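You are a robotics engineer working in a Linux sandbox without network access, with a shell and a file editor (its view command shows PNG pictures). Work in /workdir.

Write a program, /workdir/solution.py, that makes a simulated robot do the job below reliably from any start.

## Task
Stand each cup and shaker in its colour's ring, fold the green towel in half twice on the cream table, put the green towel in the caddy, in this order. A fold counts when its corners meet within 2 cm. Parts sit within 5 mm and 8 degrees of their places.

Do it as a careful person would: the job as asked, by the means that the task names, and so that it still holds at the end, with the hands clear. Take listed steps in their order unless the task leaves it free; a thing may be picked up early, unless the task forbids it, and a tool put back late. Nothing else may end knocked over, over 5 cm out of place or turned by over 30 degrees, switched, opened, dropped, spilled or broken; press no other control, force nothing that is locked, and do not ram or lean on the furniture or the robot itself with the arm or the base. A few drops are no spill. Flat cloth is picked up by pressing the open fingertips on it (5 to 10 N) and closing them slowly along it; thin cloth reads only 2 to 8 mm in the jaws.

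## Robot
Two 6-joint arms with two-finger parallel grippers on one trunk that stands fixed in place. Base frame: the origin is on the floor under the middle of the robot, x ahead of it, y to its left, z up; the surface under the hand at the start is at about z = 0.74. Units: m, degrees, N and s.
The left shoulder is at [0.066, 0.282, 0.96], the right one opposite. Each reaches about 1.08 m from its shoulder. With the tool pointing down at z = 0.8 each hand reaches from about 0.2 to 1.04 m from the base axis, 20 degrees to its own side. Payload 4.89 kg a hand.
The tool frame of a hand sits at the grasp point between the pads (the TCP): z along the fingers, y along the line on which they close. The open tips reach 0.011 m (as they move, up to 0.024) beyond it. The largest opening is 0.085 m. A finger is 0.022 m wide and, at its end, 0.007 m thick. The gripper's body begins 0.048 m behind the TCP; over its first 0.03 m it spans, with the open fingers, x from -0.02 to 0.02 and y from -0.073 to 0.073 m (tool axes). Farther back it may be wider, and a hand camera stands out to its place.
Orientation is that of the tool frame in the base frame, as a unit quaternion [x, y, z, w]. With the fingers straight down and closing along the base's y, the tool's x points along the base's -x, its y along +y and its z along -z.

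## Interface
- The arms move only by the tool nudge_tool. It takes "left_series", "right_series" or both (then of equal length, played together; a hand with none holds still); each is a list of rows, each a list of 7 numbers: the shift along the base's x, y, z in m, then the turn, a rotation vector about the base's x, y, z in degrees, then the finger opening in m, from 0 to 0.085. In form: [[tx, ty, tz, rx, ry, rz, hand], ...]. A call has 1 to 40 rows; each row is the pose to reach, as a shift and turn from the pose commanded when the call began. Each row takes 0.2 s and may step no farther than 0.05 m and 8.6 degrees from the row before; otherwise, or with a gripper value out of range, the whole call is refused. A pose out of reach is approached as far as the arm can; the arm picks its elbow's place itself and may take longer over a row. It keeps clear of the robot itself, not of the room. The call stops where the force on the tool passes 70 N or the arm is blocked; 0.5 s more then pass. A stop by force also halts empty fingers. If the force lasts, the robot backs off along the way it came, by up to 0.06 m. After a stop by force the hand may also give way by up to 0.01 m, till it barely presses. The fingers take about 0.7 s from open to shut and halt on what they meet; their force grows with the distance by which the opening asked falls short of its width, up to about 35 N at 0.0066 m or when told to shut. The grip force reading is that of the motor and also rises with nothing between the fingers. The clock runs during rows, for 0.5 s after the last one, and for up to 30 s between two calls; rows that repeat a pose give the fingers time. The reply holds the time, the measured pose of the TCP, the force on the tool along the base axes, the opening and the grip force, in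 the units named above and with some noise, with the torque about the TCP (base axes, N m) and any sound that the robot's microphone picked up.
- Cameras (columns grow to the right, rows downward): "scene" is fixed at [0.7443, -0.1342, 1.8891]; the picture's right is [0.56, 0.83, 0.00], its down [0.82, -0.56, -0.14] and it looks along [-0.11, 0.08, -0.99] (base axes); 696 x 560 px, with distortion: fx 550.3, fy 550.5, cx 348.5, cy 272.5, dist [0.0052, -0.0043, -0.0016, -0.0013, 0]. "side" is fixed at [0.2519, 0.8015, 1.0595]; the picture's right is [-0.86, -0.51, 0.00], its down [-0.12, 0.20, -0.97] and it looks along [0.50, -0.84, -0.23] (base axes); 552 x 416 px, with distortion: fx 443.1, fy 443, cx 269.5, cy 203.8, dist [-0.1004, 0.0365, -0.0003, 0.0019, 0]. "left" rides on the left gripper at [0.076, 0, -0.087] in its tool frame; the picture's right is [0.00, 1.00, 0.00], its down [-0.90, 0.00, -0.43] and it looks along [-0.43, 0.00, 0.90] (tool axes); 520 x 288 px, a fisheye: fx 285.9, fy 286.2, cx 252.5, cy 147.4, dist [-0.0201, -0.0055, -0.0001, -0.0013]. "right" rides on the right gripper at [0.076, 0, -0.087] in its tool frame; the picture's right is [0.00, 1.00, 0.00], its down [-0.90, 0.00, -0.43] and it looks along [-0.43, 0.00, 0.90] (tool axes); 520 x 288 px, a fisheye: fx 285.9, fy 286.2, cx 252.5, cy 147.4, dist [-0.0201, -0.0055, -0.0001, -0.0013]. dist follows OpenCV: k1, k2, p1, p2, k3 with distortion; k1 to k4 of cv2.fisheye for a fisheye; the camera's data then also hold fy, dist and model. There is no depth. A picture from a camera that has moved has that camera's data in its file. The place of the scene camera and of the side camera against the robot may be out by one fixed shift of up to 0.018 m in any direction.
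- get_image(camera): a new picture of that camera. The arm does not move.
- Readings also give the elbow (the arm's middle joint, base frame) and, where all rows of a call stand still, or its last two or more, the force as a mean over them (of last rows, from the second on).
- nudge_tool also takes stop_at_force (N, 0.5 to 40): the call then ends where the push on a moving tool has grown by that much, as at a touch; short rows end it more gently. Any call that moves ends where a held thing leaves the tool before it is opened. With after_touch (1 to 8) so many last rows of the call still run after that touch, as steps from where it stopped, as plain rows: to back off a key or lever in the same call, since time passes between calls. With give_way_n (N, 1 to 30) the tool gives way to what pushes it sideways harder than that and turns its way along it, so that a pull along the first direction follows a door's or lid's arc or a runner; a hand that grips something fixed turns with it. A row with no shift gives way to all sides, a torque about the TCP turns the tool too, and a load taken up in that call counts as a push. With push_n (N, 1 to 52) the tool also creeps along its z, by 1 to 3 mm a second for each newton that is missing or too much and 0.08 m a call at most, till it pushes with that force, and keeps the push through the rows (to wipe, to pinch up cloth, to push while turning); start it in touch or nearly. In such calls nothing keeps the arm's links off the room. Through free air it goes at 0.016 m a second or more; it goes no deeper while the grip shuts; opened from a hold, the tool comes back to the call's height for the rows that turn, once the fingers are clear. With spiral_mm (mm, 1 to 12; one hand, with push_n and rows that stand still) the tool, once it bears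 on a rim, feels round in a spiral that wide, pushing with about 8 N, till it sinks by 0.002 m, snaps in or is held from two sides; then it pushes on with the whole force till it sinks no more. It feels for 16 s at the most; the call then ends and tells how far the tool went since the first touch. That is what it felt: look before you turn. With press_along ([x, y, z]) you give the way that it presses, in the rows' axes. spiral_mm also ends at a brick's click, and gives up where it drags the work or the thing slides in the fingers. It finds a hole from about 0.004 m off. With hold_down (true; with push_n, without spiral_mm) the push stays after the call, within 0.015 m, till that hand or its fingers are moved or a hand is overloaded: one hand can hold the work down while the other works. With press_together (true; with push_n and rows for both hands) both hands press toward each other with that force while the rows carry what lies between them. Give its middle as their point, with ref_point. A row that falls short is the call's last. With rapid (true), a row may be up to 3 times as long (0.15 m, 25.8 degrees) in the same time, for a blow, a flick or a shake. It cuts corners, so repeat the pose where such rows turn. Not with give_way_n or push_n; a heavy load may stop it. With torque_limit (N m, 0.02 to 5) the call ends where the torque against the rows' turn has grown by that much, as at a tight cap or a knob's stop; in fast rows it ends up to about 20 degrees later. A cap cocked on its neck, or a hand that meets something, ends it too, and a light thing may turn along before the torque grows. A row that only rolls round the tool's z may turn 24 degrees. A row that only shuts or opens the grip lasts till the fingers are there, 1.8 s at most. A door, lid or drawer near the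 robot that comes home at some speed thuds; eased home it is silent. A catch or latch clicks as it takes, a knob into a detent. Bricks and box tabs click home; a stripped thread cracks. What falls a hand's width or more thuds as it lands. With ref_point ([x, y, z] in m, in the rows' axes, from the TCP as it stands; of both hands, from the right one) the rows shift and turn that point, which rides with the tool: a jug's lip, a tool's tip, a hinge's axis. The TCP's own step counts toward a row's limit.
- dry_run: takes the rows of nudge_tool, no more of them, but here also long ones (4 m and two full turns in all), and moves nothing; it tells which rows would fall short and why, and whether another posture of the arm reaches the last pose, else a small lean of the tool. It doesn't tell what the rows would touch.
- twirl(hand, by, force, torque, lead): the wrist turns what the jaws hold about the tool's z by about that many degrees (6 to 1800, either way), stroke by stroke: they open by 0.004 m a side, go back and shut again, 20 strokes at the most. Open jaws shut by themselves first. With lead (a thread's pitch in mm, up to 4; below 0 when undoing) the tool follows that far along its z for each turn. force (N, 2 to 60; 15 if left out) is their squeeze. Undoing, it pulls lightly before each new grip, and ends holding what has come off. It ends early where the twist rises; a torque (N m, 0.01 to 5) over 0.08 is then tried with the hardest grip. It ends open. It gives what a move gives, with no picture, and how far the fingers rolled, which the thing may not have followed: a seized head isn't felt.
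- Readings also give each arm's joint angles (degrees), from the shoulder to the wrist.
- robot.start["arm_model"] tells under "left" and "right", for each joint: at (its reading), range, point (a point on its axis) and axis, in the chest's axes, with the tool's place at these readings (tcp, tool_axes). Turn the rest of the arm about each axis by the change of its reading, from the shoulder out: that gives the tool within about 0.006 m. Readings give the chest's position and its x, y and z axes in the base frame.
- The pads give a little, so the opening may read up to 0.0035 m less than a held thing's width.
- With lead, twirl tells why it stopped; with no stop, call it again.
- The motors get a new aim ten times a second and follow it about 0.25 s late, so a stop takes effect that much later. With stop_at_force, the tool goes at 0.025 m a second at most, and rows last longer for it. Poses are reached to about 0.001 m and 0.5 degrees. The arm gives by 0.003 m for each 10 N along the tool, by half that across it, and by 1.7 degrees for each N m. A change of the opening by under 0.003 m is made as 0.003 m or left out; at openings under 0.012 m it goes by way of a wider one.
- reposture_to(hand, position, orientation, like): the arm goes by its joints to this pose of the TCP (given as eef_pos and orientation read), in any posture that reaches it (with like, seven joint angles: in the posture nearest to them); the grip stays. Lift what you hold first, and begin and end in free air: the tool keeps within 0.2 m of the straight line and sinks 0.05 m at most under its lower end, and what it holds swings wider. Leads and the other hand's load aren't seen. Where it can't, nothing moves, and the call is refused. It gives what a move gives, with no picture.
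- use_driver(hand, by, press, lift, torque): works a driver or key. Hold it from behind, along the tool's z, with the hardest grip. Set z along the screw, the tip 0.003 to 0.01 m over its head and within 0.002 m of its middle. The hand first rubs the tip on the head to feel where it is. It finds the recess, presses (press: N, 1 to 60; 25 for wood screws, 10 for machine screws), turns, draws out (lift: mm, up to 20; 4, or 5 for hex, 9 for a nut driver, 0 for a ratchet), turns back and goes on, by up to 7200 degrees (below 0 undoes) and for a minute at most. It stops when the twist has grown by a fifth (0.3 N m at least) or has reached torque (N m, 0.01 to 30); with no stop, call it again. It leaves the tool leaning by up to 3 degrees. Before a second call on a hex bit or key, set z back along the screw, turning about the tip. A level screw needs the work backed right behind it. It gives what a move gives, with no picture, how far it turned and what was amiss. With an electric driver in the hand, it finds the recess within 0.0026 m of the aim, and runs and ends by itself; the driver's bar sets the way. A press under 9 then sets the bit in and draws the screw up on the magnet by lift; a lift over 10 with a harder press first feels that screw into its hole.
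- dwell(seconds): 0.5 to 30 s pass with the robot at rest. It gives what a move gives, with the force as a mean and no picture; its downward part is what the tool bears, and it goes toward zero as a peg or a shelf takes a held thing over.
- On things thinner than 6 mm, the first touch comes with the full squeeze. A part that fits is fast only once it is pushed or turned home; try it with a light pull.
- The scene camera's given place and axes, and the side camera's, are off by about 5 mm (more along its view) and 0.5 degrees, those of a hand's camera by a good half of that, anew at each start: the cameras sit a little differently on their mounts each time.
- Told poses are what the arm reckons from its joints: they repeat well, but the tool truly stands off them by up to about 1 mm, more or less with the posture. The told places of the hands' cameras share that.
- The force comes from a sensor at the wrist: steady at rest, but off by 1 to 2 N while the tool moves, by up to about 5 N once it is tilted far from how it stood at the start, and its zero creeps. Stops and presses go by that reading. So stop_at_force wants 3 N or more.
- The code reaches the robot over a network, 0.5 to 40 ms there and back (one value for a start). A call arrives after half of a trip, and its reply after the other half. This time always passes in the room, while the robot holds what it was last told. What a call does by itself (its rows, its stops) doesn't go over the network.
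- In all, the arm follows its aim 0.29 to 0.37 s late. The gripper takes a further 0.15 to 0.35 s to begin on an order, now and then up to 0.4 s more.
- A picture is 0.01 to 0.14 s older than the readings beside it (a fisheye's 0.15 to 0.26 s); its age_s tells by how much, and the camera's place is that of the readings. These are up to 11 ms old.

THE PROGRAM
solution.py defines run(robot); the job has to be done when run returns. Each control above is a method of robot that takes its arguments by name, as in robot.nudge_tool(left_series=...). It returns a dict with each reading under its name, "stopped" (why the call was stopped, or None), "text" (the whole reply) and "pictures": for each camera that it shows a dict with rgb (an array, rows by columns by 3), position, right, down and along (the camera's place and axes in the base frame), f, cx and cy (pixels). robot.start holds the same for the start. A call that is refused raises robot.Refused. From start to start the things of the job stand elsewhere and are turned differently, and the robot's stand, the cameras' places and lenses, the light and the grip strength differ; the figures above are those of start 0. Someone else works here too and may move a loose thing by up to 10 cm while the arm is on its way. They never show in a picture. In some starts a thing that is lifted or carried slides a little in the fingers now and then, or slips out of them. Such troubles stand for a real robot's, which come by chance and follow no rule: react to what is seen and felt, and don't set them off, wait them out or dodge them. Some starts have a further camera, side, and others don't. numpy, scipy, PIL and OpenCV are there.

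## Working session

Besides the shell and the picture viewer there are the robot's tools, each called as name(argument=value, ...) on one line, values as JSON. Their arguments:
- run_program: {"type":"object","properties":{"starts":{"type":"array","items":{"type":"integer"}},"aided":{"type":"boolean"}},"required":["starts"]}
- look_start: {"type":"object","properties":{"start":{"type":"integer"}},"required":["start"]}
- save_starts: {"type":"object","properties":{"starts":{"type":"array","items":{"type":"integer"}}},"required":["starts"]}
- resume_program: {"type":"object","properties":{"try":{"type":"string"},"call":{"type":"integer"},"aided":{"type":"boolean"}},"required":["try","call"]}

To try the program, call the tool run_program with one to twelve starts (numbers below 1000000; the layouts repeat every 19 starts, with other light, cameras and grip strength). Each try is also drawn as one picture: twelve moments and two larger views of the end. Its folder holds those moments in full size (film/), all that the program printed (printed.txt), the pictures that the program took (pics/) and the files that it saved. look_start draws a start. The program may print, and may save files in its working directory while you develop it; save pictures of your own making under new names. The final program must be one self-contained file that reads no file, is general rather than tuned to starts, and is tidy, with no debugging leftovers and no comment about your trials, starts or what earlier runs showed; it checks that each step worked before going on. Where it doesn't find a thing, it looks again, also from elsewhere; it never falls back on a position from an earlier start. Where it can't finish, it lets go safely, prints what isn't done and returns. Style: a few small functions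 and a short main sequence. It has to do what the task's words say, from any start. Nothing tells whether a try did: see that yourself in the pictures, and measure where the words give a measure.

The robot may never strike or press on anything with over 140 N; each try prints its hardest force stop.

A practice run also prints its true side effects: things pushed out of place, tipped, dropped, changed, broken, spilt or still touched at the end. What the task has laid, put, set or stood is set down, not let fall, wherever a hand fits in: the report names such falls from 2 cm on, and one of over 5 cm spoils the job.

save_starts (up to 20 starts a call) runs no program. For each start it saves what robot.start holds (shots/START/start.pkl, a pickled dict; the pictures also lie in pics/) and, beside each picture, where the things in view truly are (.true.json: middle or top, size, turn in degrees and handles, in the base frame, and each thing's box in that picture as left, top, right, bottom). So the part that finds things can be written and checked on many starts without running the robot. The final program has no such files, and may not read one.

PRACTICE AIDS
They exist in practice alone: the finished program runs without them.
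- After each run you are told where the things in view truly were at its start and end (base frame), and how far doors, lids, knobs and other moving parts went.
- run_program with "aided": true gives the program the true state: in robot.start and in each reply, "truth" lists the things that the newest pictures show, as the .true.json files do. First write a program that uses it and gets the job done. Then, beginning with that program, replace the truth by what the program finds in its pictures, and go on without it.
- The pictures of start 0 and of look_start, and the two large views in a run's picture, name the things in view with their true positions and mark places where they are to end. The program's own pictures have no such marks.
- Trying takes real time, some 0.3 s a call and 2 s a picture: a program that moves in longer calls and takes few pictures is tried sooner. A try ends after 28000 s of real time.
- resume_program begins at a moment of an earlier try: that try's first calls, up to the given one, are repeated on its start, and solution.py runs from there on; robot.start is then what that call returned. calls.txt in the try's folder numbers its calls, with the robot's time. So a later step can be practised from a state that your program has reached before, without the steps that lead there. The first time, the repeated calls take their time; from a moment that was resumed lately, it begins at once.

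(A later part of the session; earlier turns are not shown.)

```bash
cd /workdir && for s in 0 1 2 5 6 7; do echo "== $s"; grep -E '^(RES|STATE|EDGE|NOTE (aim|stripe|hang|laid)|STOW|MISHAP)' runs/026_start$s/log.txt | cut -c1-260; done
```

```text
== 0
STATE 0 area 0.88 [12, 3, 1, 0] [-42, 1, -57, -16] true [-71.0, 5.0, -8.0, -39.0] z [0, 0, 0, 0]
EDGE 0 [338, 341] [331, 327, 321] [1, 4] [2, 1] [0.7, 0.75]
STATE 0 area 0.89 [1, 1, 1, 1] [-54, -5, -54, -4] true [-102.0, 3.0, -98.0, 0.0] z [4, 2, 2, 0]
EDGE 1 [333, 338] [328, 328, 326] [3, 3] [3, -2] [0.89, 0.91]
NOTE stripe [4, 0] [-1, 0]
NOTE aim 0 [-3, -6]
RES 0 0.06 5 ol M [0.01, 0.0] F [np.float64(4.7), np.float64(4.7)] [np.float64(6.6), np.float64(5.6)] [16, 22] ideal 23 drawn [[23, 22]] [[25, 19]] left [[17, 11]] [[15, 3]]
RES 0 0.048 5 pn M [0.01, 0.05] F [np.float64(4.6), np.float64(5.3)] [np.float64(6.0), np.float64(5.6)] [13, 13] ideal 17 drawn [[6, 17]] [[14, 15]] left [[5, 3]] [[6, 13]]
RES 0 0.036 5 ol M [-0.05, 0.01] F [np.float64(4.6), np.float64(4.8)] [np.float64(5.1), np.float64(4.7)] [12, 13] ideal 11 drawn [[0, 9]] [[8, -5]] left [[-1, 2]] [[4, -5]]
RES stage 0 0 ideal 15 drawn [[11, 15]] [[12, 4]] off [-2, 4] w [26, 24]
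RES stage 0 1 ideal 25 drawn [[15, 17]] [[28, 23]] off [-1, 2] w [11, 2]
NOTE hang [[-5, -176, -209], [19, -169, -211], [4, 168, -209], [0, 155, -228]]
NOTE laid [[-198, -177], [-184, -170], [-183, 166], [-214, 159]]
STATE 1 area 1.01 [9, 7, 0, 2] [7, -1, 0, -1] true [17, 32, 336, 336, 343, 330] z [5, 0, 0, 0]
NOTE aim 1 [2, 0]
RES 1 0.056 5 ol M [0.054, 0.044] F [np.float64(4.0), np.float64(4.3)] [np.float64(3.6), np.float64(4.9)] [14, 12] ideal 21 drawn [[21, 23], [19, 18]] [[20, 15]] left [[3, 7], [1, 3]] [[3, -1]]
RES 1 0.056 5 pn M [0.054, 0.092] F [np.float64(4.6), np.float64(4.5)] [np.float64(5.8), np.float64(5.6)] [14, 12] ideal 21 drawn [[16, 19], [13, 18]] [[22, 17]] left [[2, 1], [-2, 1]] [[1, 2]]
RES stage 1 0 ideal 17 drawn [[16, 17], [16, 17]] [[18, 16]] off [-1, 1] w [25, 25]
RES stage 1 1 ideal 28 drawn [[16, 30], [18, 19]] [[28, 13]] off [-4, 8] w [4, 4]
NOTE hang [[-19, 109, -155], [-8, 93, -159], [-6, 89, -162], [4, 122, -138]]
NOTE laid [[-144, 110], [-147, 90], [-146, 88], [-114, 126]]
STATE 2 area 1.06 [15, 17, 6, 2] [20, 2, 3, 4] true [20, 50, 34, 3, 22, 49] z [4, 2, 0, 0]
STOW [24, 50, 30, 5, 21, 53] [[0, 4, 4], [-9, -18, 0], [-10, -14, -2], [18, 28, -1]]
== 1
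STATE 0 area 0.90 [1, 4, 1, 2] [-51, 0, -49, -6] true [-68.0, 3.0, -51.0, 2.0] z [0, 0, 0, 0]
EDGE 0 [336, 334] [334, 332, 328] [3, 1] [2, 3] [0.77, 0.73]
STATE 0 area 0.89 [2, 1, 2, 1] [-54, 1, -54, 1] true [-98.0, 2.0, -98.0, 2.0] z [0, 2, 2, 0]
EDGE 1 [335, 332] [336, 332, 330] [1, -1] [4, 2] [0.88, 0.94]
NOTE stripe [7, 0] [-1, 0]
NOTE aim 0 [-4, -9]
RES 0 0.048 10 ol M [-0.101, 0.021] F [np.float64(8.0), np.float64(9.1)] [np.float64(8.7), np.float64(8.7)] [14, 14] ideal 17 drawn [[16, 16]] [[19, 15]] left [[7, 5]] [[10, 2]]
RES 0 0.048 10 ol M [-0.171, 0.05] F [np.float64(9.2), np.float64(8.3)] [np.float64(11.4), np.float64(8.7)] [13, 14] ideal 17 drawn [[14, 13]] [[14, 15]] left [[13, 0]] [[6, 12]]
RES 0 0.06 10 pn M [-0.15, 0.131] F [np.float64(9.5), np.float64(9.1)] [np.float64(11.6), np.float64(11.7)] [14, 14] ideal 23 drawn [[12, 21]] [[19, 7]] left [[10, 17]] [[5, 7]]
RES stage 0 0 ideal 15 drawn [[-5, 9]] [[14, 3]] off [-7, 5] w [24, 26]
RES stage 0 1 ideal 25 drawn [[25, 24]] [[24, 22]] off [1, 1] w [2, 2]
NOTE hang [[-11, -171, -210], [18, -169, -211], [12, 166, -212], [-8, 165, -210]]
NOTE laid [[-198, -170], [-196, -170], [-193, 166], [-196, 168]]
STATE 1 area 1.01 [4, 6, 2, 2] [1, -1, 1, 4] true [3, 4, 338, 337, 337, 338] z [3, 0, 0, 2]
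NOTE aim 1 [0, 0]
RES 1 0.068 5 pn M [-0.107, -0.014] F [np.float64(5.0), np.float64(4.7)] [np.float64(7.4), np.float64(7.2)] [14, 14] ideal 27 drawn [[28, 28], [28, 27]] [[27, 26]] left [[11, 10], [11, 9]] [[10, 11]]
RES 1 0.056 10 ol M [-0.064, 0.113] F [np.float64(9.7), np.float64(8.8)] [np.float64(9.1), np.float64(9.3)] [13, 13] ideal 21 drawn [[21, 20], [21, 19]] [[21, 19]] left [[-1, -1], [-1, 0]] [[0, 0]]
RES stage 1 0 ideal 17 drawn [[17, 18], [17, 17]] [[17, 16]] off [0, 1] w [24, 25]
RES stage 1 1 ideal 28 drawn [[17, 21], [17, 21]] [[10, 22]] off [-2, -6] w [11, 12]
NOTE hang [[-24, 108, -160], [-9, 26, -200], [3, 24, -200], [19, 112, -143]]
NOTE laid [[-149, 110], [-201, 20], [-187, 16], [-120, 113]]
STATE 2 area 1.21 [81, 14, 3, 4] [28, 4, -12, 95] true [102, 115, 30, 16, 99, 122] z [1, 1, 0, 0]
STOW [108, 139, 31, 16, 123, 125] [[27, 46, -14], [-38, -35, 15], [-44, -48, 22], [56, 38, -22]]
== 2
STATE 0 area 0.80 [0, 4, 1, 0] [-46, -30, -53, -49] true [-66.0, -61.0, -29.0, -17.0] z [0, 0, 0, 0]
EDGE 0 [272, 302] [300, 296, 286] [-7, 30] [3, 0] [0.76, 0.75]
STATE 0 area 0.87 [2, 3, 35, 6] [-53, -6, -62, 3] true [-100.0, -69.0, -116.0, 0.0] z [1, 4, 2, 0]
EDGE 1 [333, 334] [335, 330, 324] [0, 0] [3, -1] [0.92, 0.93]
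NOTE stripe [8, 0] [8, 0]
NOTE aim 0 [-2, -6]
RES 0 0.06 5 ol M [-0.01, 0.02] F [np.float64(5.3), np.float64(5.0)] [np.float64(4.2), np.float64(6.0)] [14, 14] ideal 23 drawn [[21, 21]] [[22, 16]] left [[10, 9]] [[13, 5]]
RES 0 0.06 10 ol M [0.09, 0.112] F [np.float64(8.2), np.float64(9.1)] [np.float64(8.5), np.float64(9.6)] [13, 15] ideal 23 drawn [[19, 21]] [[18, 22]] left [[9, 7]] [[8, 8]]
RES 0 0.06 5 pn M [-0.019, 0.088] F [np.float64(4.7), np.float64(4.9)] [np.float64(5.5), np.float64(5.5)] [14, 14] ideal 23 drawn [[14, 17]] [[20, 20]] left [[13, 5]] [[12, 5]]
RES stage 0 0 ideal 15 drawn [[3, 9]] [[16, 8]] off [-3, 4] w [23, 26]
RES stage 0 1 ideal 25 drawn [[18, 17]] [[12, 15]] off [0, -2] w [3, 6]
NOTE hang [[-9, -166, -210], [18, -196, -209], [26, 119, -269], [-5, 167, -211]]
NOTE laid [[-197, -160], [-191, -200], [-253, 131], [-190, 174]]
STATE 1 area 1.02 [31, 10, 14, 6] [34, -19, 0, 17] true [41, 76, 334, 337, 296, 374] z [4, 0, 0, 0]
== 5
STATE 0 area 0.92 [3, 4, 1, 2] [-12, -1, -64, -3] true [-72.0, 3.0, -5.0, -12.0] z [0, 0, 0, 0]
EDGE 0 [336, 334] [319, 332, 328] [3, 2] [3, 4] [0.78, 0.74]
STATE 0 area 0.89 [1, 1, 5, 2] [-52, -4, -57, 2] true [-99.0, 1.0, -95.0, -3.0] z [0, 2, 2, 0]
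EDGE 1 [330, 328] [324, 332, 334] [2, 1] [5, 3] [0.94, 0.83]
NOTE stripe [7, 0] [-3, 0]
NOTE aim 0 [-5, -8]
RES 0 0.048 10 ol M [-0.08, -0.119] F [np.float64(9.2), np.float64(9.7)] [np.float64(9.8), np.float64(9.0)] [12, 13] ideal 17 drawn [[21, 19]] [[21, 18]] left [[8, 11]] [[9, 15]]
RES 0 0.036 5 pn M [-0.011, -0.109] F [np.float64(4.5), np.float64(4.7)] [np.float64(5.5), np.float64(5.5)] [14, 14] ideal 11 drawn [[6, 6]] [[8, -3]] left [[2, 2]] [[5, -2]]
RES 0 0.048 10 pn M [0.03, -0.051] F [np.float64(9.0), np.float64(10.6)] [np.float64(11.0), np.float64(11.5)] [13, 14] ideal 17 drawn [[15, 16]] [[14, -1]] left [[14, 9]] [[3, -1]]
RES stage 0 0 ideal 15 drawn [[9, 12]] [[11, -3]] off [-1, 7] w [23, 24]
RES stage 0 1 ideal 25 drawn [[14, 18]] [[17, 15]] off [-2, 1] w [14, 2]
NOTE hang [[5, -162, -226], [26, -159, -227], [17, 175, -210], [2, 170, -219]]
NOTE laid [[-214, -160], [-213, -159], [-191, 178], [-205, 173]]
STATE 1 area 1.01 [9, 7, 2, 1] [6, -1, -1, -1] true [3, 15, 332, 337, 337, 332] z [3, 0, 0, 1]
NOTE aim 1 [-1, 1]
RES 1 0.056 5 ol M [-0.004, 0.032] F [np.float64(4.5), np.float64(4.4)] [np.float64(5.7), np.float64(5.2)] [13, 13] ideal 21 drawn [[21, 21], [21, 20]] [[18, 17]] left [[2, 4], [2, 4]] [[2, 4]]
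RES 1 0.056 5 ol M [0.087, 0.032] F [np.float64(4.7), np.float64(4.7)] [np.float64(4.7), np.float64(5.5)] [14, 14] ideal 21 drawn [[19, 19], [18, 18]] [[21, 20]] left [[5, 3], [3, 1]] [[3, 6]]
RES stage 1 0 ideal 17 drawn [[14, 17], [14, 17]] [[16, 16]] off [-1, 0] w [24, 24]
RES stage 1 1 ideal 28 drawn [[14, 19], [13, 18]] [[30, 28]] off [-2, 1] w [12, 4]
NOTE hang [[-26, 100, -158], [-35, -6, -200], [11, 37, -200], [8, 114, -144]]
NOTE laid [[-149, 98], [-203, 8], [-140, 40], [-120, 120]]
STATE 2 area 1.16 [5, 48, 6, 9] [-18, 56, 10, 6] true [105, 82, 36, 71, 59, 139] z [1, 0, 0, 0]
STOW [101, 135, 47, 19, 91, 142] [[23, 22, -21], [-40, -42, 24], [-45, -28, 12], [62, 48, -14]]
== 6
STATE 0 area 0.94 [3, 2, 3, 9] [-40, 1, -9, -7] true [-7.0, 4.0, -30.0, -18.0] z [0, 0, 0, 2]
EDGE 0 [337, 338] [334, 332, 330] [5, 1] [2, 0] [0.76, 0.77]
STATE 0 area 0.89 [4, 0, 2, 1] [-53, 1, -57, -3] true [-101.0, 3.0, -100.0, -3.0] z [1, 2, 2, 0]
EDGE 1 [330, 328] [336, 330, 335] [6, 1] [0, 3] [0.91, 0.86]
NOTE stripe [-4, 0] [10, -1]
NOTE aim 0 [-6, -4]
RES 0 0.06 5 pn M [-0.0, 0.02] F [np.float64(4.6), np.float64(3.8)] [np.float64(6.8), np.float64(6.2)] [13, 14] ideal 23 drawn [[21, 22]] [[36, 23]] left [[17, 19]] [[36, 11]]
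RES 0 0.036 10 pn M [0.02, 0.05] F [np.float64(8.4), np.float64(9.4)] [np.float64(10.3), np.float64(10.8)] [14, 15] ideal 11 drawn [[-1, -5]] [[0, 8]] left [[-1, -5]] [[0, 3]]
RES 0 0.048 5 ol M [0.011, -0.101] F [np.float64(3.5), np.float64(3.8)] [np.float64(2.4), np.float64(4.4)] [14, 14] ideal 17 drawn [[5, 7]] [[-1, 13]] left [[5, 7]] [[-1, 11]]
RES stage 0 0 ideal 15 drawn [[5, 2]] [[-2, 6]] off [1, -4] w [25, 24]
RES stage 0 1 ideal 25 drawn [[17, 26]] [[5, 20]] off [-5, -8] w [3, 3]
NOTE hang [[-5, -170, -226], [15, -170, -212], [14, 166, -211], [-5, 162, -226]]
NOTE laid [[-214, -164], [-189, -168], [-183, 169], [-204, 169]]
STATE 1 area 1.01 [4, 6, 4, 2] [5, -5, 5, -6] true [25, 21, 333, 337, 335, 337] z [3, 0, 0, 2]
NOTE aim 1 [1, 1]
RES 1 0.068 5 pn M [-0.091, -0.02] F [np.float64(4.5), np.float64(3.1)] [np.float64(6.4), np.float64(6.5)] [13, 14] ideal 27 drawn [[27, 29], [27, 28]] [[32, 27]] left [[9, 11], [9, 11]] [[11, 9]]
RES 1 0.056 10 pn M [0.109, 0.1] F [np.float64(8.5), np.float64(8.0)] [np.float64(11.0), np.float64(11.3)] [14, 14] ideal 21 drawn [[18, 21], [18, 20]] [[23, 20]] left [[1, -1], [0, -1]] [[-1, 0]]
RES stage 1 0 ideal 17 drawn [[16, 18], [16, 17]] [[16, 16]] off [-1, 0] w [24, 24]
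RES stage 1 1 ideal 28 drawn [[26, 26], [25, 26]] [[22, 14]] off [0, 4] w [4, 12]
NOTE hang [[-23, 115, -137], [-10, 92, -143], [-4, 102, -142], [14, 122, -138]]
NOTE laid [[-127, 115], [-131, 91], [-129, 101], [-115, 123]]
STATE 2 area 1.01 [8, 16, 1, 3] [16, -4, -2, -4] true [25, 26, 14, 10, 15, 36] z [4, 1, 1, 0]
STOW [27, 38, 30, 21, 11, 57] [[2, 1, 2], [-3, -26, 1], [-7, -5, 0], [7, 30, -2]]
== 7
STATE 0 area 0.76 [14, 19, 8, 3] [-39, -65, -59, -34] true [-73.0, -10.0, -112.0, -48.0] z [0, 0, 0, 0]
EDGE 0 [323, 299] [283, 304, 309] [-21, -16] [4, 2] [0.19, 0.77]
STATE 0 area 0.72 [6, 5, 14, 33] [-51, -49, -127, -15] true [-105.0, -14.0, -173.0, -59.0] z [4, 1, 15, 0]
EDGE 1 [274, 275] [307, 287, 277] [6, 3] [4, 3] [0.91, 0.92]
STATE 0 area 0.83 [2, 11, 19, 3] [-77, -9, -78, 2] true [-121.0, 3.0, -123.0, -53.0] z [14, 3, 0, 2]
EDGE 2 [336, 336] [334, 332, 319] [6, 2] [2, 2] [0.78, 0.81]
NOTE stripe [-14, 1] [-8, 0]
NOTE aim 0 [4, 6]
RES 0 0.036 5 pn M [-0.032, 0.13] F [np.float64(4.0), np.float64(4.5)] [np.float64(5.2), np.float64(5.6)] [13, 13] ideal 11 drawn [[13, 5]] [[10, 18]] left [[11, 2]] [[8, 16]]
RES 0 0.036 10 pn M [-0.269, 0.091] F [np.float64(9.2), np.float64(9.0)] [np.float64(10.6), np.float64(10.5)] [13, 14] ideal 11 drawn [[3, 5]] [[2, 4]] left [[2, 1]] [[2, 2]]
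RES 0 0.048 5 ol M [-0.002, 0.051] F [np.float64(5.4), np.float64(4.7)] [np.float64(4.5), np.float64(6.3)] [13, 11] ideal 17 drawn [[11, 9]] [[7, 10]] left [[5, 0]] [[-3, 8]]
RES stage 0 0 ideal 15 drawn [[5, 8]] [[12, 5]] off [-2, 4] w [26, 24]
RES stage 0 1 ideal 25 drawn [[18, 13]] [[16, 17]] off [3, 0] w [2, 2]
NOTE hang [[12, -172, -221], [-10, -170, -227], [-21, 165, -227], [2, 150, -226]]
NOTE laid [[-137, -172], [-211, -169], [-214, 161], [-207, 133]]
STATE 1 area 0.96 [1, 5, 2, 1] [-3, -12, 6, -14] true [74, 29, 313, 331, 342, 303] z [0, 4, 0, 0]
```

```bash
cd /workdir && cat src/px.py src/cloth.py src/dev.py src/res.py src/tr.py
```

```text
def mm(x): return np.round(1e3 * np.asarray(x)).astype(int).tolist()
def variant():
    for k in range(1000):
        try: os.close(os.open(f'/workdir/claim/{k}', os.O_CREAT | os.O_EXCL)); return k
        except FileExistsError: pass
LAST = {}
def BEFORE_RELEASE(room, way):
    t = TAG[0]; tag('T held'); room.pictures(*HANDS); TAG[0] = t; LAST.update(tcp={h: room.at[h].copy() for h in HANDS}, held=tc3(room), way=way)
def report(room):
    c = tc3(room); out = []
    for h in HANDS:
        q = LAST['tcp'][h]; f = lambda p: mm(np.append(turned(p[:2] - q[:2], -LAST['way']) * (1, -SIDE[h]), p[2] - 0.741))
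        out += [h] + [(int(k), f(LAST['held'][k]), f(c[k])) for k in range(4) if norm(LAST['held'][k, :2] - q[:2]) < 0.09]
    log('LANDED', *out)
def apart(c): return mm([norm(c[i] - c[j]) for i, j in ((0, 1), (2, 3), (0, 3), (1, 2), (0, 2), (1, 3))])
def state(room, spot, folds):
    tag('T look'); o = look_at_towel(room, spot); c = tc3(room)
    log('STATE', folds, 'area %.2f' % (o.area / np.prod(SIZES[folds])), *map(mm, o.flaws(*SIZES[folds])), 'true', apart(c) if folds else errs(c[:, :2])[0], 'z', mm(c[:, 2] - 0.741)); TAG[0] = 'T'
    return o


# ---------------------------------------------------------------- seeing the towel

LONG, SHORT = 0.472, 0.333
DIAGONAL = np.hypot(LONG, SHORT)


def filled(green):
    return cv2.morphologyEx(green.astype(np.uint8), cv2.MORPH_CLOSE, disc(6))


class Outline:
    """The towel's shape on the table, as all the views together leave it."""

    def __init__(self, views, table, least=0.002):
        self.grid = grid = Grid(table, TABLE_HALF + 0.02, 0.002)
        clear, like = (np.array([grid.view(v.picture, image(v), TABLE_Z + 0.002) for v in views])
                       for image in (lambda v: v.clear, lambda v: v.likeness("towel")))
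        hidden = clear < 0.99
        nearest = np.argmin([norm(grid.xy - v.picture["position"][:2]) for v in views] + 9 * hidden, axis=0)
        self.green = np.take_along_axis(like * ~hidden, nearest[None], axis=0)[0]
        patches = filled(self.green > 0.5)
        for green, unknown in zip(like, hidden):
            patches &= cv2.dilate(filled((green > 0.3) | unknown), disc(2))
        contours = cv2.findContours(patches, cv2.RETR_EXTERNAL, cv2.CHAIN_APPROX_NONE)[0]
        if not contours or max(map(cv2.contourArea, contours)) * grid.cell ** 2 < least:
            raise Mishap("the towel is not in view")
        contour = max(contours, key=cv2.contourArea)
        self.mask = cv2.drawContours(np.zeros_like(patches), [contour], -1, 1, -1)
        self.rim = grid.xy[contour[:, 0, 1], contour[:, 0, 0]]
        self.points = grid.xy[self.mask > 0]
        self.area = len(self.points) * grid.cell ** 2
        self.centre = self.points.mean(axis=0)

    def inward(self, tip):
        return unit(self.points[norm(self.points - tip) < 0.045].mean(axis=0) - tip)

    def squareness(self, tip):
        """Up to 1, how much that tip looks like a corner of the towel that lies flat and free."""
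        around = Grid((0, 0), 0.04, 0.002).xy.reshape(-1, 2)
        around = around[norm(around) < 0.04]
        inside = unit(around) @ self.inward(tip) > np.sqrt(0.5)
        spots = tip + around - 0.003 * self.inward(tip)
        return np.where(inside, self.grid.read(self.green, spots), -self.grid.read(self.mask, spots)).sum() / inside.sum()

    def tips(self):
        """The points that stick out, those most like a free corner first."""
        tips = np.unique(self.rim[np.argmax(heading(np.arange(0, 360, 10)) @ self.rim.T, axis=1)], axis=0)
        return sorted(tips, key=lambda tip: -self.squareness(tip) - 2 * norm(tip - self.centre))

    def stripe_bearing(self, xy):
        """Which way, from -90 to 90, the stripes run around that point."""
        gx, gy = np.gradient(cv2.GaussianBlur(self.green, (0, 0), 1.0)) * cv2.erode(self.mask, disc(3))
        near = norm(self.grid.xy - xy) < 0.07
        return bearing([(gy * gy - gx * gx)[near].sum(), -2 * (gx * gy)[near].sum()]) / 2

    def corners(self):
        """Where its four straight sides meet, counterclockwise and starting with a longer side."""
        body = self.grid.xy[cv2.morphologyEx(self.mask, cv2.MORPH_OPEN, disc(14)) > 0]
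        box = cv2.boxPoints(cv2.minAreaRect((body if len(body) else self.rim).astype(np.float32))).astype(float)
        box = np.roll(box, int(norm(box[1] - box[0]) < norm(box[2] - box[1])), axis=0)
        normals, levels = [], []
        for a, b in zip(box, np.roll(box, -1, axis=0)):
            along, inside = (self.rim - a) @ unit(b - a), (self.rim - a) @ across(unit(b - a))
            side = self.rim[(abs(inside - 0.02) < 0.03) & (abs(along - norm(b - a) / 2) < 0.38 * norm(b - a))]
            line = cv2.fitLine(1000 * (side if len(side) > 9 else np.array([a, b])), cv2.DIST_L1, 0, 0.01, 0.01).ravel()
            normals.append(across(line[:2]))
            levels.append(normals[-1] @ line[2:] / 1000)
        return np.array([np.linalg.lstsq([normals[i - 1], normals[i]], [levels[i - 1], levels[i]])[0] for i in range(4)], float)

    def flaws(self, long, short):
        """How much is missing at each corner, and by how much each side differs from that of such a rectangle."""
        corners = self.corners()
        return cKDTree(self.points).query(corners)[0], norm(np.roll(corners, -1, axis=0) - corners) - (long, short, long, short)

    def near_corners(self):
        """The corners, left and right, of the end that faces the robot."""
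        return {h: self.rim[np.argmax(self.rim @ heading(180 - 45 * SIDE[h]))] for h in HANDS}

    def sides_at(self, depth):
        """The points of the rim, left and right, that far from the end that faces the robot."""
        tips = self.near_corners()
        along = unit(tips["left"] - tips["right"])
        rim = self.rim[np.argsort(abs((tips["left"] - self.rim) @ across(along) - depth))[:12]]
        return {h: rim[np.argmax(SIDE[h] * rim @ along)] for h in HANDS}

    def onto_stripe(self, spot, inward):
        """That point of the rim, moved along the rim to the middle of the nearest stripe."""
        offsets = np.arange(-0.025, 0.0251, 0.001)
        spots = spot + offsets[:, None, None] * across(inward) + np.arange(0.01, 0.05, 0.002)[:, None] * inward
        pale = 1 - self.grid.read(self.green, spots).mean(axis=1)
        return spot + np.average(offsets, weights=np.maximum(pale - (pale.max() + pale.min()) / 2, 0) + 1e-9) * across(inward)

# ---- development only
import time, pickle, builtins
_LOG = open('log.txt', 'a')
_T0 = time.time()
def log(*a):
    _LOG.write(' '.join(str(np.round(x, 4).tolist()) if isinstance(x, (np.ndarray, float)) else str(x) for x in a) + '\n'); _LOG.flush()
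class Spy:
    def __init__(s, robot):
        s.r = robot; s.start = robot.start; s.Refused = robot.Refused; s.n = 0; s.truth = {}; s.last = robot.start
        s.note(robot.start)
    def note(s, o):
        for x in o.get('truth', []) or []:
            s.truth[x['name'] + (' top' if 'top' in x and x['name'] == 'caddy' else '')] = x
    def __getattr__(s, name):
        f = getattr(s.r, name)
        def call(**kw):
            t = time.time(); s.n += 1
            o = f(**kw); s.note(o)
            if name == 'get_image':
                p = dict(o['pictures'][kw['camera']]); p['rgb'] = cv2.imencode('.png', p['rgb'][:, :, ::-1])[1]
                with open('shots.pkl', 'ab') as fh:
                    pickle.dump(dict(n=s.n, cam=kw['camera'], pic=p, truth=o.get('truth'), read={k: v for k, v in s.last.items() if k not in ('pictures', 'text', 'truth')}, tag=TAG[0]), fh)
                tw = [x for x in o.get('truth') or [] if 'own_corners' in x]
                log('#%d' % s.n, 'pic', kw['camera'], TAG[0], *([tw[0]['own_corners'], tw[0]['lies_open']] if tw and ('towel' in TAG[0] or TAG[0].startswith('T')) else []))
            elif 't' in o:
                s.last = o
                hs = [h for h in HANDS if h + '_series' in kw] or HANDS
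                log('#%d' % s.n, name[:5], 't=%.1f real=%.0f' % (o['t'], time.time() - _T0), {k: v for k, v in kw.items() if 'series' not in k} or '', (o['stopped'] or '')[:90],
                    *['| %s %s F%s w%.4f' % (h[0], o[h + '_eef_pos'], o[h + '_force'], o[h + '_width']) for h in hs], *[l for l in o['text'].split('\n') if 'sound' in l or 'heard' in l])
            return o
        return call
TAG = ['']
def tag(t):
    TAG[0] = t; log('==', t)

import os, functools, traceback
START = int(os.getcwd().split('start')[-1].split('_')[0]) if 'start' in os.getcwd() else 0
def _short(x):
    if isinstance(x, (np.ndarray, float)): return str(np.round(x, 3).tolist())
    if isinstance(x, dict): return '{' + ', '.join(f'{k}: {_short(v)}' for k, v in x.items()) + '}'
    if isinstance(x, (list, tuple)): return '(' + ', '.join(map(_short, x)) + ')'
    if type(x).__name__ == 'Piece': return f'{x.name} {_short(x.centre)} {_short(x.axis)}'
    return str(x) if isinstance(x, (str, int, bool, type(None))) else ''
def trace(*names):
    for name in names:
        def wrap_(f, name=name):
            def g(*a, **k):
                old = TAG[0]; TAG[0] = old + '/' + name; log('==', TAG[0], *map(_short, a), _short(k) if k else '')
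                try:
                    r = f(*a, **k)
                    if r is not None and _short(r): log('=>', name, _short(r))
                    return r
                except Exception as e:
                    log('!!', name, type(e).__name__, e); raise
                finally: TAG[0] = old
            return g
        globals()[name] = wrap_(globals()[name])
def NOTE(*a): log('NOTE', *a)

# ---- resumed experiments
def tc3(room): return np.array(room.robot.truth['green towel']['own_corners'])
def tc(room): return tc3(room)[:, :2]
def errs(c): return np.round(1e3 * (norm(c - np.roll(c, -1, 0)) - (LONG, SHORT, LONG, SHORT))).tolist(), np.round(1e3 * (norm(c[:2] - c[2:]) - DIAGONAL)).tolist()
def resumed(robot, run):
    room = Room.__new__(Room); Rig.__init__(room, Spy(robot))
    room.table, room.white, room.mount = pickle.load(open(f'/workdir/runs/{run}/room.pkl', 'rb'))
    pickle.dump((room.table, room.white, room.mount), open('room.pkl', 'wb'))
    room.grid = Grid(room.table, TABLE_HALF + 0.02, 0.005); room.board = room.towel = np.zeros(room.grid.xy.shape[:2], bool)
    room.pinches, room.loose, room.placed, room.caddy = {}, {}, set(), Caddy(room.table + (0.065, -0.39), 0.0)
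    return room
def peek(room, t, *cams):
    tag('T ' + t); room.pictures(*(cams or ('scene',))); c = tc3(room); log('PEEK', t, *errs(c[:, :2])); return c[:, :2]
def touch(room, spots, n=4.0, floor=0.002):
    room.move({h: [opened(over(room.at[h]), p.opening), p.pose(0.03)] for h, p in spots.items()})
    room.move({h: [p.pose(floor)] for h, p in spots.items()}, step=0.012)
    slide(room, {h: np.zeros(2) for h in spots}, n, 3)
def slide(room, by, n=4.0, hold=0):
    room.move({h: [shifted(room.at[h], d)] for h, d in by.items()}, step=0.005, push_n=n, hold=hold)
    for h in by: room.at[h] = room.measured(h)
def up(room, hands=HANDS, by=0.08): room.move({h: [raised(room.at[h], by)] for h in hands})
def pairs(c): return np.round(1e3 * np.array([c[0] - c[1], c[3] - c[2]]).ravel())
trace('pinch', 'find_towel', 'pinch_a_tip', 'take_tail', 'take_diagonal', 'take_short_edge', 'lay_flat', 'turn_over', 'lay_doubled', 'stow')
_outline_in = outline_in
def outline_in(room, views):
    t = room.robot.truth.get('herb shaker')
    if t and not room.placed:
        c = np.array(t['centre']); P = [Piece('green', 'cup', c + d, UP) for d in (0.004 * UP, -0.004 * UP)] if c[2] > 0.775 else [Piece('green', 'cup', c, a) for a in np.eye(3)[:2]]
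        views = [v.without([p.cloud() * (1, 1, 1) for p in P]) for v in views]
    return _outline_in(room, views)
```

```bash
cd /workdir && for s in 8 9 10 12 14 16; do echo "== $s"; grep -E '^(RES|STATE|EDGE|NOTE (aim|stripe|hang|laid)|STOW|MISHAP)' runs/026_start$s/log.txt | sed 's/np.float64//g' | cut -c1-260; done
```

```text
== 8
STATE 0 area 0.88 [9, 6, 1, 1] [-54, 5, -50, -15] true [-42.0, 4.0, -20.0, -21.0] z [0, 0, 0, 0]
EDGE 0 [337, 334] [335, 329, 319] [2, -1] [1, 1] [0.78, 0.76]
STATE 0 area 0.89 [1, 0, 2, 1] [-57, -1, -53, -1] true [-99.0, 2.0, -102.0, 1.0] z [0, 2, 7, 0]
EDGE 1 [334, 336] [334, 332, 334] [5, 0] [3, -2] [0.92, 0.85]
NOTE stripe [5, 0] [6, 0]
NOTE aim 0 [-4, -5]
RES 0 0.048 10 ol M [-0.13, 0.061] F [(9.1), (8.1)] [(8.4), (9.2)] [12, 12] ideal 17 drawn [[18, 14]] [[18, 17]] left [[14, 4]] [[12, 10]]
RES 0 0.036 10 ol M [0.02, 0.101] F [(9.2), (9.4)] [(11.5), (9.1)] [12, 12] ideal 11 drawn [[1, 9]] [[5, 2]] left [[0, 3]] [[4, 1]]
RES 0 0.06 5 ol M [0.09, 0.081] F [(4.5), (3.2)] [(3.3), (3.2)] [10, 14] ideal 23 drawn [[17, 20]] [[18, 13]] left [[15, 13]] [[16, 9]]
RES stage 0 0 ideal 15 drawn [[10, 12]] [[12, 10]] off [-1, 1] w [25, 24]
RES stage 0 1 ideal 25 drawn [[14, 13]] [[17, 16]] off [0, 0] w [3, 4]
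NOTE hang [[-16, -163, -210], [14, -190, -214], [19, 127, -269], [-8, 170, -212]]
NOTE laid [[-197, -163], [-194, -198], [-255, 133], [-195, 173]]
STATE 1 area 1.03 [31, 5, 1, 13] [34, -28, 1, 28] true [36, 72, 336, 336, 301, 371] z [3, 0, 0, 0]
== 9
STATE 0 area 0.91 [3, 4, 2, 1] [-56, 3, -46, -4] true [-70.0, 3.0, -6.0, -19.0] z [0, 0, 0, 0]
EDGE 0 [336, 336] [338, 333, 333] [4, 1] [0, 1] [0.77, 0.79]
STATE 0 area 0.90 [4, 0, 4, 1] [-50, 1, -55, 1] true [-99.0, 2.0, -96.0, 1.0] z [3, 1, 2, 0]
EDGE 1 [334, 332] [336, 334, 330] [2, 1] [-1, 3] [0.88, 0.93]
NOTE stripe [8, 0] [11, 0]
NOTE aim 0 [-6, -4]
RES 0 0.036 5 pn M [-0.0, -0.03] F [(4.2), (4.1)] [(5.3), (5.1)] [13, 14] ideal 11 drawn [[10, 14]] [[17, 5]] left [[6, 13]] [[9, 1]]
RES 0 0.048 10 ol M [-0.16, -0.1] F [(8.4), (8.3)] [(9.6), (7.0)] [12, 12] ideal 17 drawn [[15, 6]] [[16, 16]] left [[2, -2]] [[3, 2]]
RES 0 0.06 10 pn M [-0.07, -0.12] F [(9.9), (8.7)] [(11.4), (11.2)] [13, 12] ideal 23 drawn [[20, 19]] [[19, 21]] left [[5, 16]] [[7, 0]]
RES stage 0 0 ideal 15 drawn [[10, -5]] [[11, 14]] off [7, -1] w [23, 25]
RES stage 0 1 ideal 25 drawn [[15, 17]] [[19, 15]] off [-1, 2] w [3, 3]
NOTE hang [[-15, -177, -218], [26, -170, -226], [18, 159, -228], [0, 158, -229]]
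NOTE laid [[-211, -174], [-209, -173], [-208, 162], [-215, 161]]
STATE 1 area 1.02 [2, 2, 2, 1] [2, -2, 5, 1] true [7, 7, 337, 335, 337, 335] z [6, 0, 0, 1]
NOTE aim 1 [0, 0]
RES 1 0.044 10 ol M [0.07, -0.007] F [(10.0), (9.2)] [(9.6), (8.4)] [12, 12] ideal 15 drawn [[17, 17], [17, 16]] [[16, 16]] left [[1, 2], [1, 2]] [[1, 1]]
RES 1 0.068 5 pn M [0.098, -0.043] F [(4.7), (3.2)] [(6.6), (6.2)] [13, 11] ideal 27 drawn [[28, 28], [28, 28]] [[29, 28]] left [[12, 11], [12, 12]] [[11, 11]]
RES stage 1 0 ideal 17 drawn [[17, 18], [17, 17]] [[18, 16]] off [0, 1] w [24, 26]
RES stage 1 1 ideal 28 drawn [[21, 21], [21, 21]] [[22, 21]] off [0, 0] w [5, 6]
NOTE hang [[-25, 114, -140], [-8, 113, -143], [-3, 114, -144], [7, 116, -143]]
NOTE laid [[-129, 115], [-127, 114], [-125, 114], [-116, 116]]
STATE 2 area 1.04 [3, 3, 5, 7] [-2, 4, 6, 3] true [7, 10, 16, 1, 8, 12] z [10, 3, 2, 0]
STOW [10, 10, 16, 2, 11, 12] [[1, -3, 8], [-3, -2, -1], [-2, 0, -2], [6, 6, -4]]
== 10
STATE 0 area 0.91 [1, 1, 0, 4] [-37, 2, -38, -14] true [-44.0, 5.0, -20.0, -41.0] z [0, 0, 0, 0]
EDGE 0 [338, 338] [333, 326, 323] [4, 0] [4, 0] [0.79, 0.75]
STATE 0 area 0.88 [1, 1, 4, 1] [-55, 0, -59, -4] true [-101.0, 5.0, -99.0, -7.0] z [2, 2, 2, 12]
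EDGE 1 [326, 324] [332, 332, 328] [0, -1] [1, 1] [0.94, 0.88]
STATE 0 area 0.87 [0, 0, 0, 4] [-60, -3, -65, -3] true [-105.0, 5.0, -99.0, -2.0] z [4, 0, 0, 2]
EDGE 2 [338, 338] [334, 330, 332] [3, 0] [3, 0] [0.8, 0.78]
NOTE stripe [-7, 0] [-10, 0]
NOTE aim 0 [2, 3]
RES 0 0.048 5 pn M [-0.08, 0.01] F [(4.7), (4.4)] [(5.8), (5.8)] [14, 14] ideal 17 drawn [[17, 14]] [[16, 15]] left [[9, 5]] [[6, 6]]
RES 0 0.06 10 pn M [-0.03, 0.07] F [(8.9), (8.6)] [(11.8), (11.7)] [14, 14] ideal 23 drawn [[19, 17]] [[19, 20]] left [[13, -3]] [[2, 2]]
RES 0 0.06 5 pn M [-0.03, -0.01] F [(4.4), (4.5)] [(6.8), (6.7)] [13, 13] ideal 23 drawn [[13, 20]] [[20, 23]] left [[10, 10]] [[9, 11]]
RES stage 0 0 ideal 15 drawn [[-1, 10]] [[12, 15]] off [-5, -1] w [24, 25]
RES stage 0 1 ideal 25 drawn [[22, 12]] [[19, 20]] off [5, -1] w [3, 3]
NOTE hang [[12, -170, -214], [-1, -164, -215], [2, 174, -210], [21, 164, -228]]
NOTE laid [[-198, -170], [-201, -166], [-198, 173], [-210, 164]]
STATE 1 area 1.01 [13, 5, 0, 2] [14, -11, 1, 0] true [5, 15, 334, 339, 343, 330] z [3, 5, 1, 0]
NOTE aim 1 [-1, -3]
RES 1 0.056 10 pn M [0.014, 0.092] F [(9.9), (9.6)] [(11.4), (10.9)] [14, 14] ideal 21 drawn [[18, 21], [21, 21]] [[21, 22]] left [[0, 5], [3, 5]] [[0, 5]]
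RES 1 0.068 10 pn M [-0.092, 0.149] F [(9.7), (7.9)] [(13.5), (13.8)] [36, 45] ideal 27 drawn [[14, 15], [14, 15]] [[16, 14]] left [[-1, 0], [0, 1]] [[5, 4]]
RES stage 1 0 ideal 17 drawn [[17, 16], [17, 14]] [[10, 16]] off [1, -3] w [26, 24]
RES stage 1 1 ideal 28 drawn [[24, 16], [29, 20]] [[14, 30]] off [4, -8] w [4, 4]
NOTE hang [[-10, 116, -159], [-26, 121, -139], [-1, 103, -158], [-3, 105, -161]]
NOTE laid [[-144, 120], [-127, 122], [-134, 101], [-140, 106]]
STATE 2 area 1.08 [4, 27, 12, 7] [15, 11, 2, 8] true [16, 8, 15, 23, 22, 21] z [6, 8, 0, 1]
STOW [17, 6, 9, 15, 8, 20] [[-5, 3, 3], [12, 2, 4], [-1, -1, -3], [-6, -4, -2]]
== 12
STATE 0 area 0.97 [1, 3, 3, 5] [-9, 4, -20, -6] true [-11.0, 4.0, -1.0, -12.0] z [1, 1, 0, 0]
EDGE 0 [337, 334] [337, 333, 331] [4, -2] [0, 0] [0.78, 0.78]
STATE 0 area 0.89 [18, 1, 4, 3] [-55, -3, -59, 4] true [-100.0, -1.0, -106.0, -4.0] z [1, 4, 2, 0]
EDGE 1 [329, 328] [332, 332, 336] [3, -2] [2, -1] [0.9, 0.89]
NOTE stripe [8, 0] [7, 0]
NOTE aim 0 [-7, -5]
RES 0 0.06 10 pn M [-0.11, 0.18] F [(8.5), (9.8)] [(11.7), (11.4)] [15, 14] ideal 23 drawn [[22, 11]] [[25, 23]] left [[5, -7]] [[10, 3]]
RES 0 0.048 10 ol M [-0.13, 0.07] F [(8.7), (9.4)] [(10.3), (11.7)] [12, 14] ideal 17 drawn [[17, 13]] [[14, 14]] left [[3, 6]] [[1, 8]]
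RES 0 0.036 5 pn M [-0.02, 0.05] F [(4.6), (5.3)] [(5.8), (5.7)] [14, 14] ideal 11 drawn [[8, 6]] [[6, 1]] left [[3, 4]] [[2, 0]]
RES stage 0 0 ideal 15 drawn [[13, 13]] [[11, 7]] off [0, 2] w [24, 24]
RES stage 0 1 ideal 25 drawn [[16, 24]] [[28, 16]] off [-4, 6] w [4, 3]
NOTE hang [[-15, -161, -224], [19, -154, -229], [-3, 180, -205], [-18, 170, -227]]
NOTE laid [[-213, -160], [-209, -152], [-187, 184], [-210, 176]]
STATE 1 area 0.99 [12, 7, 0, 1] [14, -12, -2, -5] true [10, 25, 334, 336, 345, 326] z [2, 0, 0, 0]
NOTE aim 1 [2, 0]
RES 1 0.056 10 pn M [-0.141, 0.066] F [(10.2), (10.8)] [(11.0), (11.7)] [15, 14] ideal 21 drawn [[23, 23], [21, 22]] [[30, 24]] left [[3, 3], [2, 1]] [[7, 6]]
RES 1 0.068 10 ol M [-0.208, 0.2] F [(9.9), (9.5)] [(12.1), (9.5)] [16, 22] ideal 27 drawn [[25, 31], [25, 21]] [[25, 26]] left [[1, 7], [1, -1]] [[-2, -2]]
RES stage 1 0 ideal 17 drawn [[17, 16], [17, 17]] [[18, 16]] off [0, 1] w [26, 25]
RES stage 1 1 ideal 28 drawn [[20, 20], [19, 20]] [[16, 27]] off [0, -5] w [4, 3]
NOTE hang [[-17, 109, -156], [1, 93, -161], [9, 86, -162], [17, 112, -141]]
NOTE laid [[-143, 110], [-146, 93], [-142, 85], [-115, 107]]
STATE 2 area 1.05 [5, 0, 18, 4] [-21, 12, 4, 16] true [17, 35, 28, 9, 25, 34] z [1, 1, 0, 0]
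STOW [19, 48, 30, 5, 24, 45] [[-6, 7, 0], [-9, -12, 1], [-8, -17, -1], [21, 21, 0]]
== 14
STATE 0 area 0.80 [10, 5, 1, 4] [-67, -30, -28, -47] true [-8.0, -67.0, -103.0, -52.0] z [0, 0, 0, 1]
EDGE 0 [266, 299] [300, 297, 283] [-1, 31] [3, -1] [0.71, 0.72]
STATE 0 area 0.85 [5, 2, 3, 16] [-53, -36, -55, 12] true [-104.0, -66.0, -108.0, -8.0] z [10, 2, 6, 0]
EDGE 1 [325, 322] [330, 324, 297] [4, -1] [-2, 2] [0.94, 0.85]
STATE 0 area 0.85 [2, 3, 2, 5] [-75, 5, -69, -3] true [-117.0, 3.0, -107.0, -6.0] z [4, 0, 0, 2]
EDGE 2 [336, 332] [337, 334, 330] [3, -3] [2, 1] [0.79, 0.75]
NOTE stripe [-8, 0] [-8, 0]
NOTE aim 0 [3, 2]
RES 0 0.06 5 ol M [-0.192, 0.032] F [(4.1), (2.6)] [(4.5), (2.6)] [14, 14] ideal 23 drawn [[23, 21]] [[16, 18]] left [[16, 13]] [[11, 16]]
RES 0 0.048 5 pn M [-0.241, -0.017] F [(4.3), (3.9)] [(6.3), (6.7)] [13, 14] ideal 17 drawn [[13, 13]] [[12, 22]] left [[0, 0]] [[0, 21]]
RES 0 0.036 10 ol M [-0.163, 0.141] F [(9.3), (8.8)] [(11.0), (8.9)] [15, 13] ideal 11 drawn [[8, 9]] [[6, -4]] left [[4, 4]] [[3, -4]]
RES stage 0 0 ideal 15 drawn [[12, 13]] [[9, 0]] off [0, 4] w [24, 24]
RES stage 0 1 ideal 25 drawn [[20, 17]] [[21, 17]] off [1, 2] w [12, 3]
NOTE hang [[11, -181, -216], [-13, -164, -210], [10, 157, -212], [10, 149, -228]]
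NOTE laid [[-180, -177], [-194, -170], [-200, 165], [-212, 149]]
STATE 1 area 0.99 [13, 10, 1, 1] [11, -13, 1, -4] true [25, 19, 327, 335, 342, 320] z [0, 20, 0, 0]
NOTE aim 1 [0, 2]
RES 1 0.056 5 pn M [-0.17, 0.106] F [(4.8), (3.6)] [(6.8), (6.8)] [14, 14] ideal 21 drawn [[16, 16], [24, 21]] [[16, 18]] left [[1, -1], [7, 4]] [[0, 1]]
RES 1 0.044 10 pn M [-0.199, 0.099] F [(9.8), (8.2)] [(10.9), (10.9)] [14, 14] ideal 15 drawn [[13, 13], [13, 14]] [[15, 14]] left [[-1, -1], [-1, 1]] [[4, 1]]
RES stage 1 0 ideal 17 drawn [[16, 16], [16, 16]] [[14, 15]] off [0, 0] w [25, 26]
RES stage 1 1 ideal 28 drawn [[22, 17], [25, 16]] [[17, 16]] off [4, 1] w [13, 4]
NOTE hang [[2, 106, -166], [-10, 121, -136], [5, 112, -157], [4, 106, -166]]
NOTE laid [[-146, 113], [-117, 123], [-133, 115], [-145, 110]]
STATE 2 area 1.04 [10, 7, 2, 5] [2, 4, -13, 13] true [30, 14, 3, 17, 15, 30] z [3, 5, 0, 1]
STOW [26, 12, 3, 19, 11, 28] [[-8, -2, 1], [18, 3, 2], [0, 4, -3], [-9, -4, -1]]
== 16
STATE 0 area 0.85 [1, 17, 0, 1] [-48, 18, -49, -58] true [-66.0, 4.0, -27.0, -41.0] z [0, 0, 0, 0]
EDGE 0 [337, 336] [332, 309, 293] [2, -1] [4, 0] [0.77, 0.75]
STATE 0 area 0.90 [2, 0, 1, 1] [-54, 1, -54, 1] true [-99.0, 3.0, -98.0, 1.0] z [0, 2, 2, 0]
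EDGE 1 [334, 332] [336, 332, 330] [3, -1] [4, 1] [0.93, 0.94]
NOTE stripe [7, 0] [6, 0]
NOTE aim 0 [-6, -8]
RES 0 0.048 5 pn M [-0.002, 0.061] F [(5.4), (4.1)] [(6.3), (6.2)] [14, 13] ideal 17 drawn [[17, 15]] [[17, 15]] left [[8, 5]] [[8, 5]]
RES 0 0.048 5 ol M [-0.112, -0.019] F [(4.1), (5.2)] [(5.0), (3.4)] [13, 14] ideal 17 drawn [[12, 14]] [[13, 13]] left [[5, 5]] [[9, 5]]
RES 0 0.048 10 pn M [-0.21, 0.151] F [(8.4), (9.1)] [(10.7), (10.7)] [14, 14] ideal 17 drawn [[12, 13]] [[13, 14]] left [[1, -1]] [[1, 7]]
RES stage 0 0 ideal 15 drawn [[11, 13]] [[14, 4]] off [-1, 5] w [26, 24]
RES stage 0 1 ideal 25 drawn [[19, 20]] [[24, 28]] off [-1, -2] w [2, 2]
NOTE hang [[-10, -185, -208], [9, -181, -210], [12, 151, -228], [-6, 150, -228]]
NOTE laid [[-195, -184], [-195, -184], [-212, 153], [-214, 152]]
STATE 1 area 1.01 [4, 6, 4, 1] [1, 2, -4, 3] true [2, 3, 338, 337, 338, 337] z [2, 0, 0, 1]
NOTE aim 1 [0, 0]
RES 1 0.044 10 pn M [-0.152, 0.101] F [(10.4), (9.1)] [(10.8), (10.7)] [14, 14] ideal 15 drawn [[17, 18], [16, 17]] [[16, 13]] left [[3, 3], [1, 2]] [[1, 0]]
RES 1 0.056 5 pn M [-0.073, 0.04] F [(4.4), (5.0)] [(7.6), (6.8)] [13, 13] ideal 21 drawn [[15, 15], [15, 15]] [[21, 19]] left [[0, 1], [-1, 1]] [[5, 1]]
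RES stage 1 0 ideal 17 drawn [[17, 16], [18, 16]] [[16, 16]] off [1, 0] w [24, 23]
RES stage 1 1 ideal 28 drawn [[21, 17], [19, 17]] [[14, 29]] off [2, -7] w [5, 4]
NOTE hang [[-14, 128, -152], [-7, 122, -161], [-4, 115, -161], [5, 112, -159]]
NOTE laid [[-142, 128], [-146, 123], [-143, 116], [-136, 112]]
STATE 2 area 1.02 [4, 2, 2, 2] [1, -1, -3, 2] true [6, 8, 17, 8, 11, 16] z [5, 4, 2, 0]
STOW [8, 6, 5, 3, 9, 8] [[4, 2, 3], [-4, 1, 1], [-3, -2, -1], [3, -1, -2]]
```

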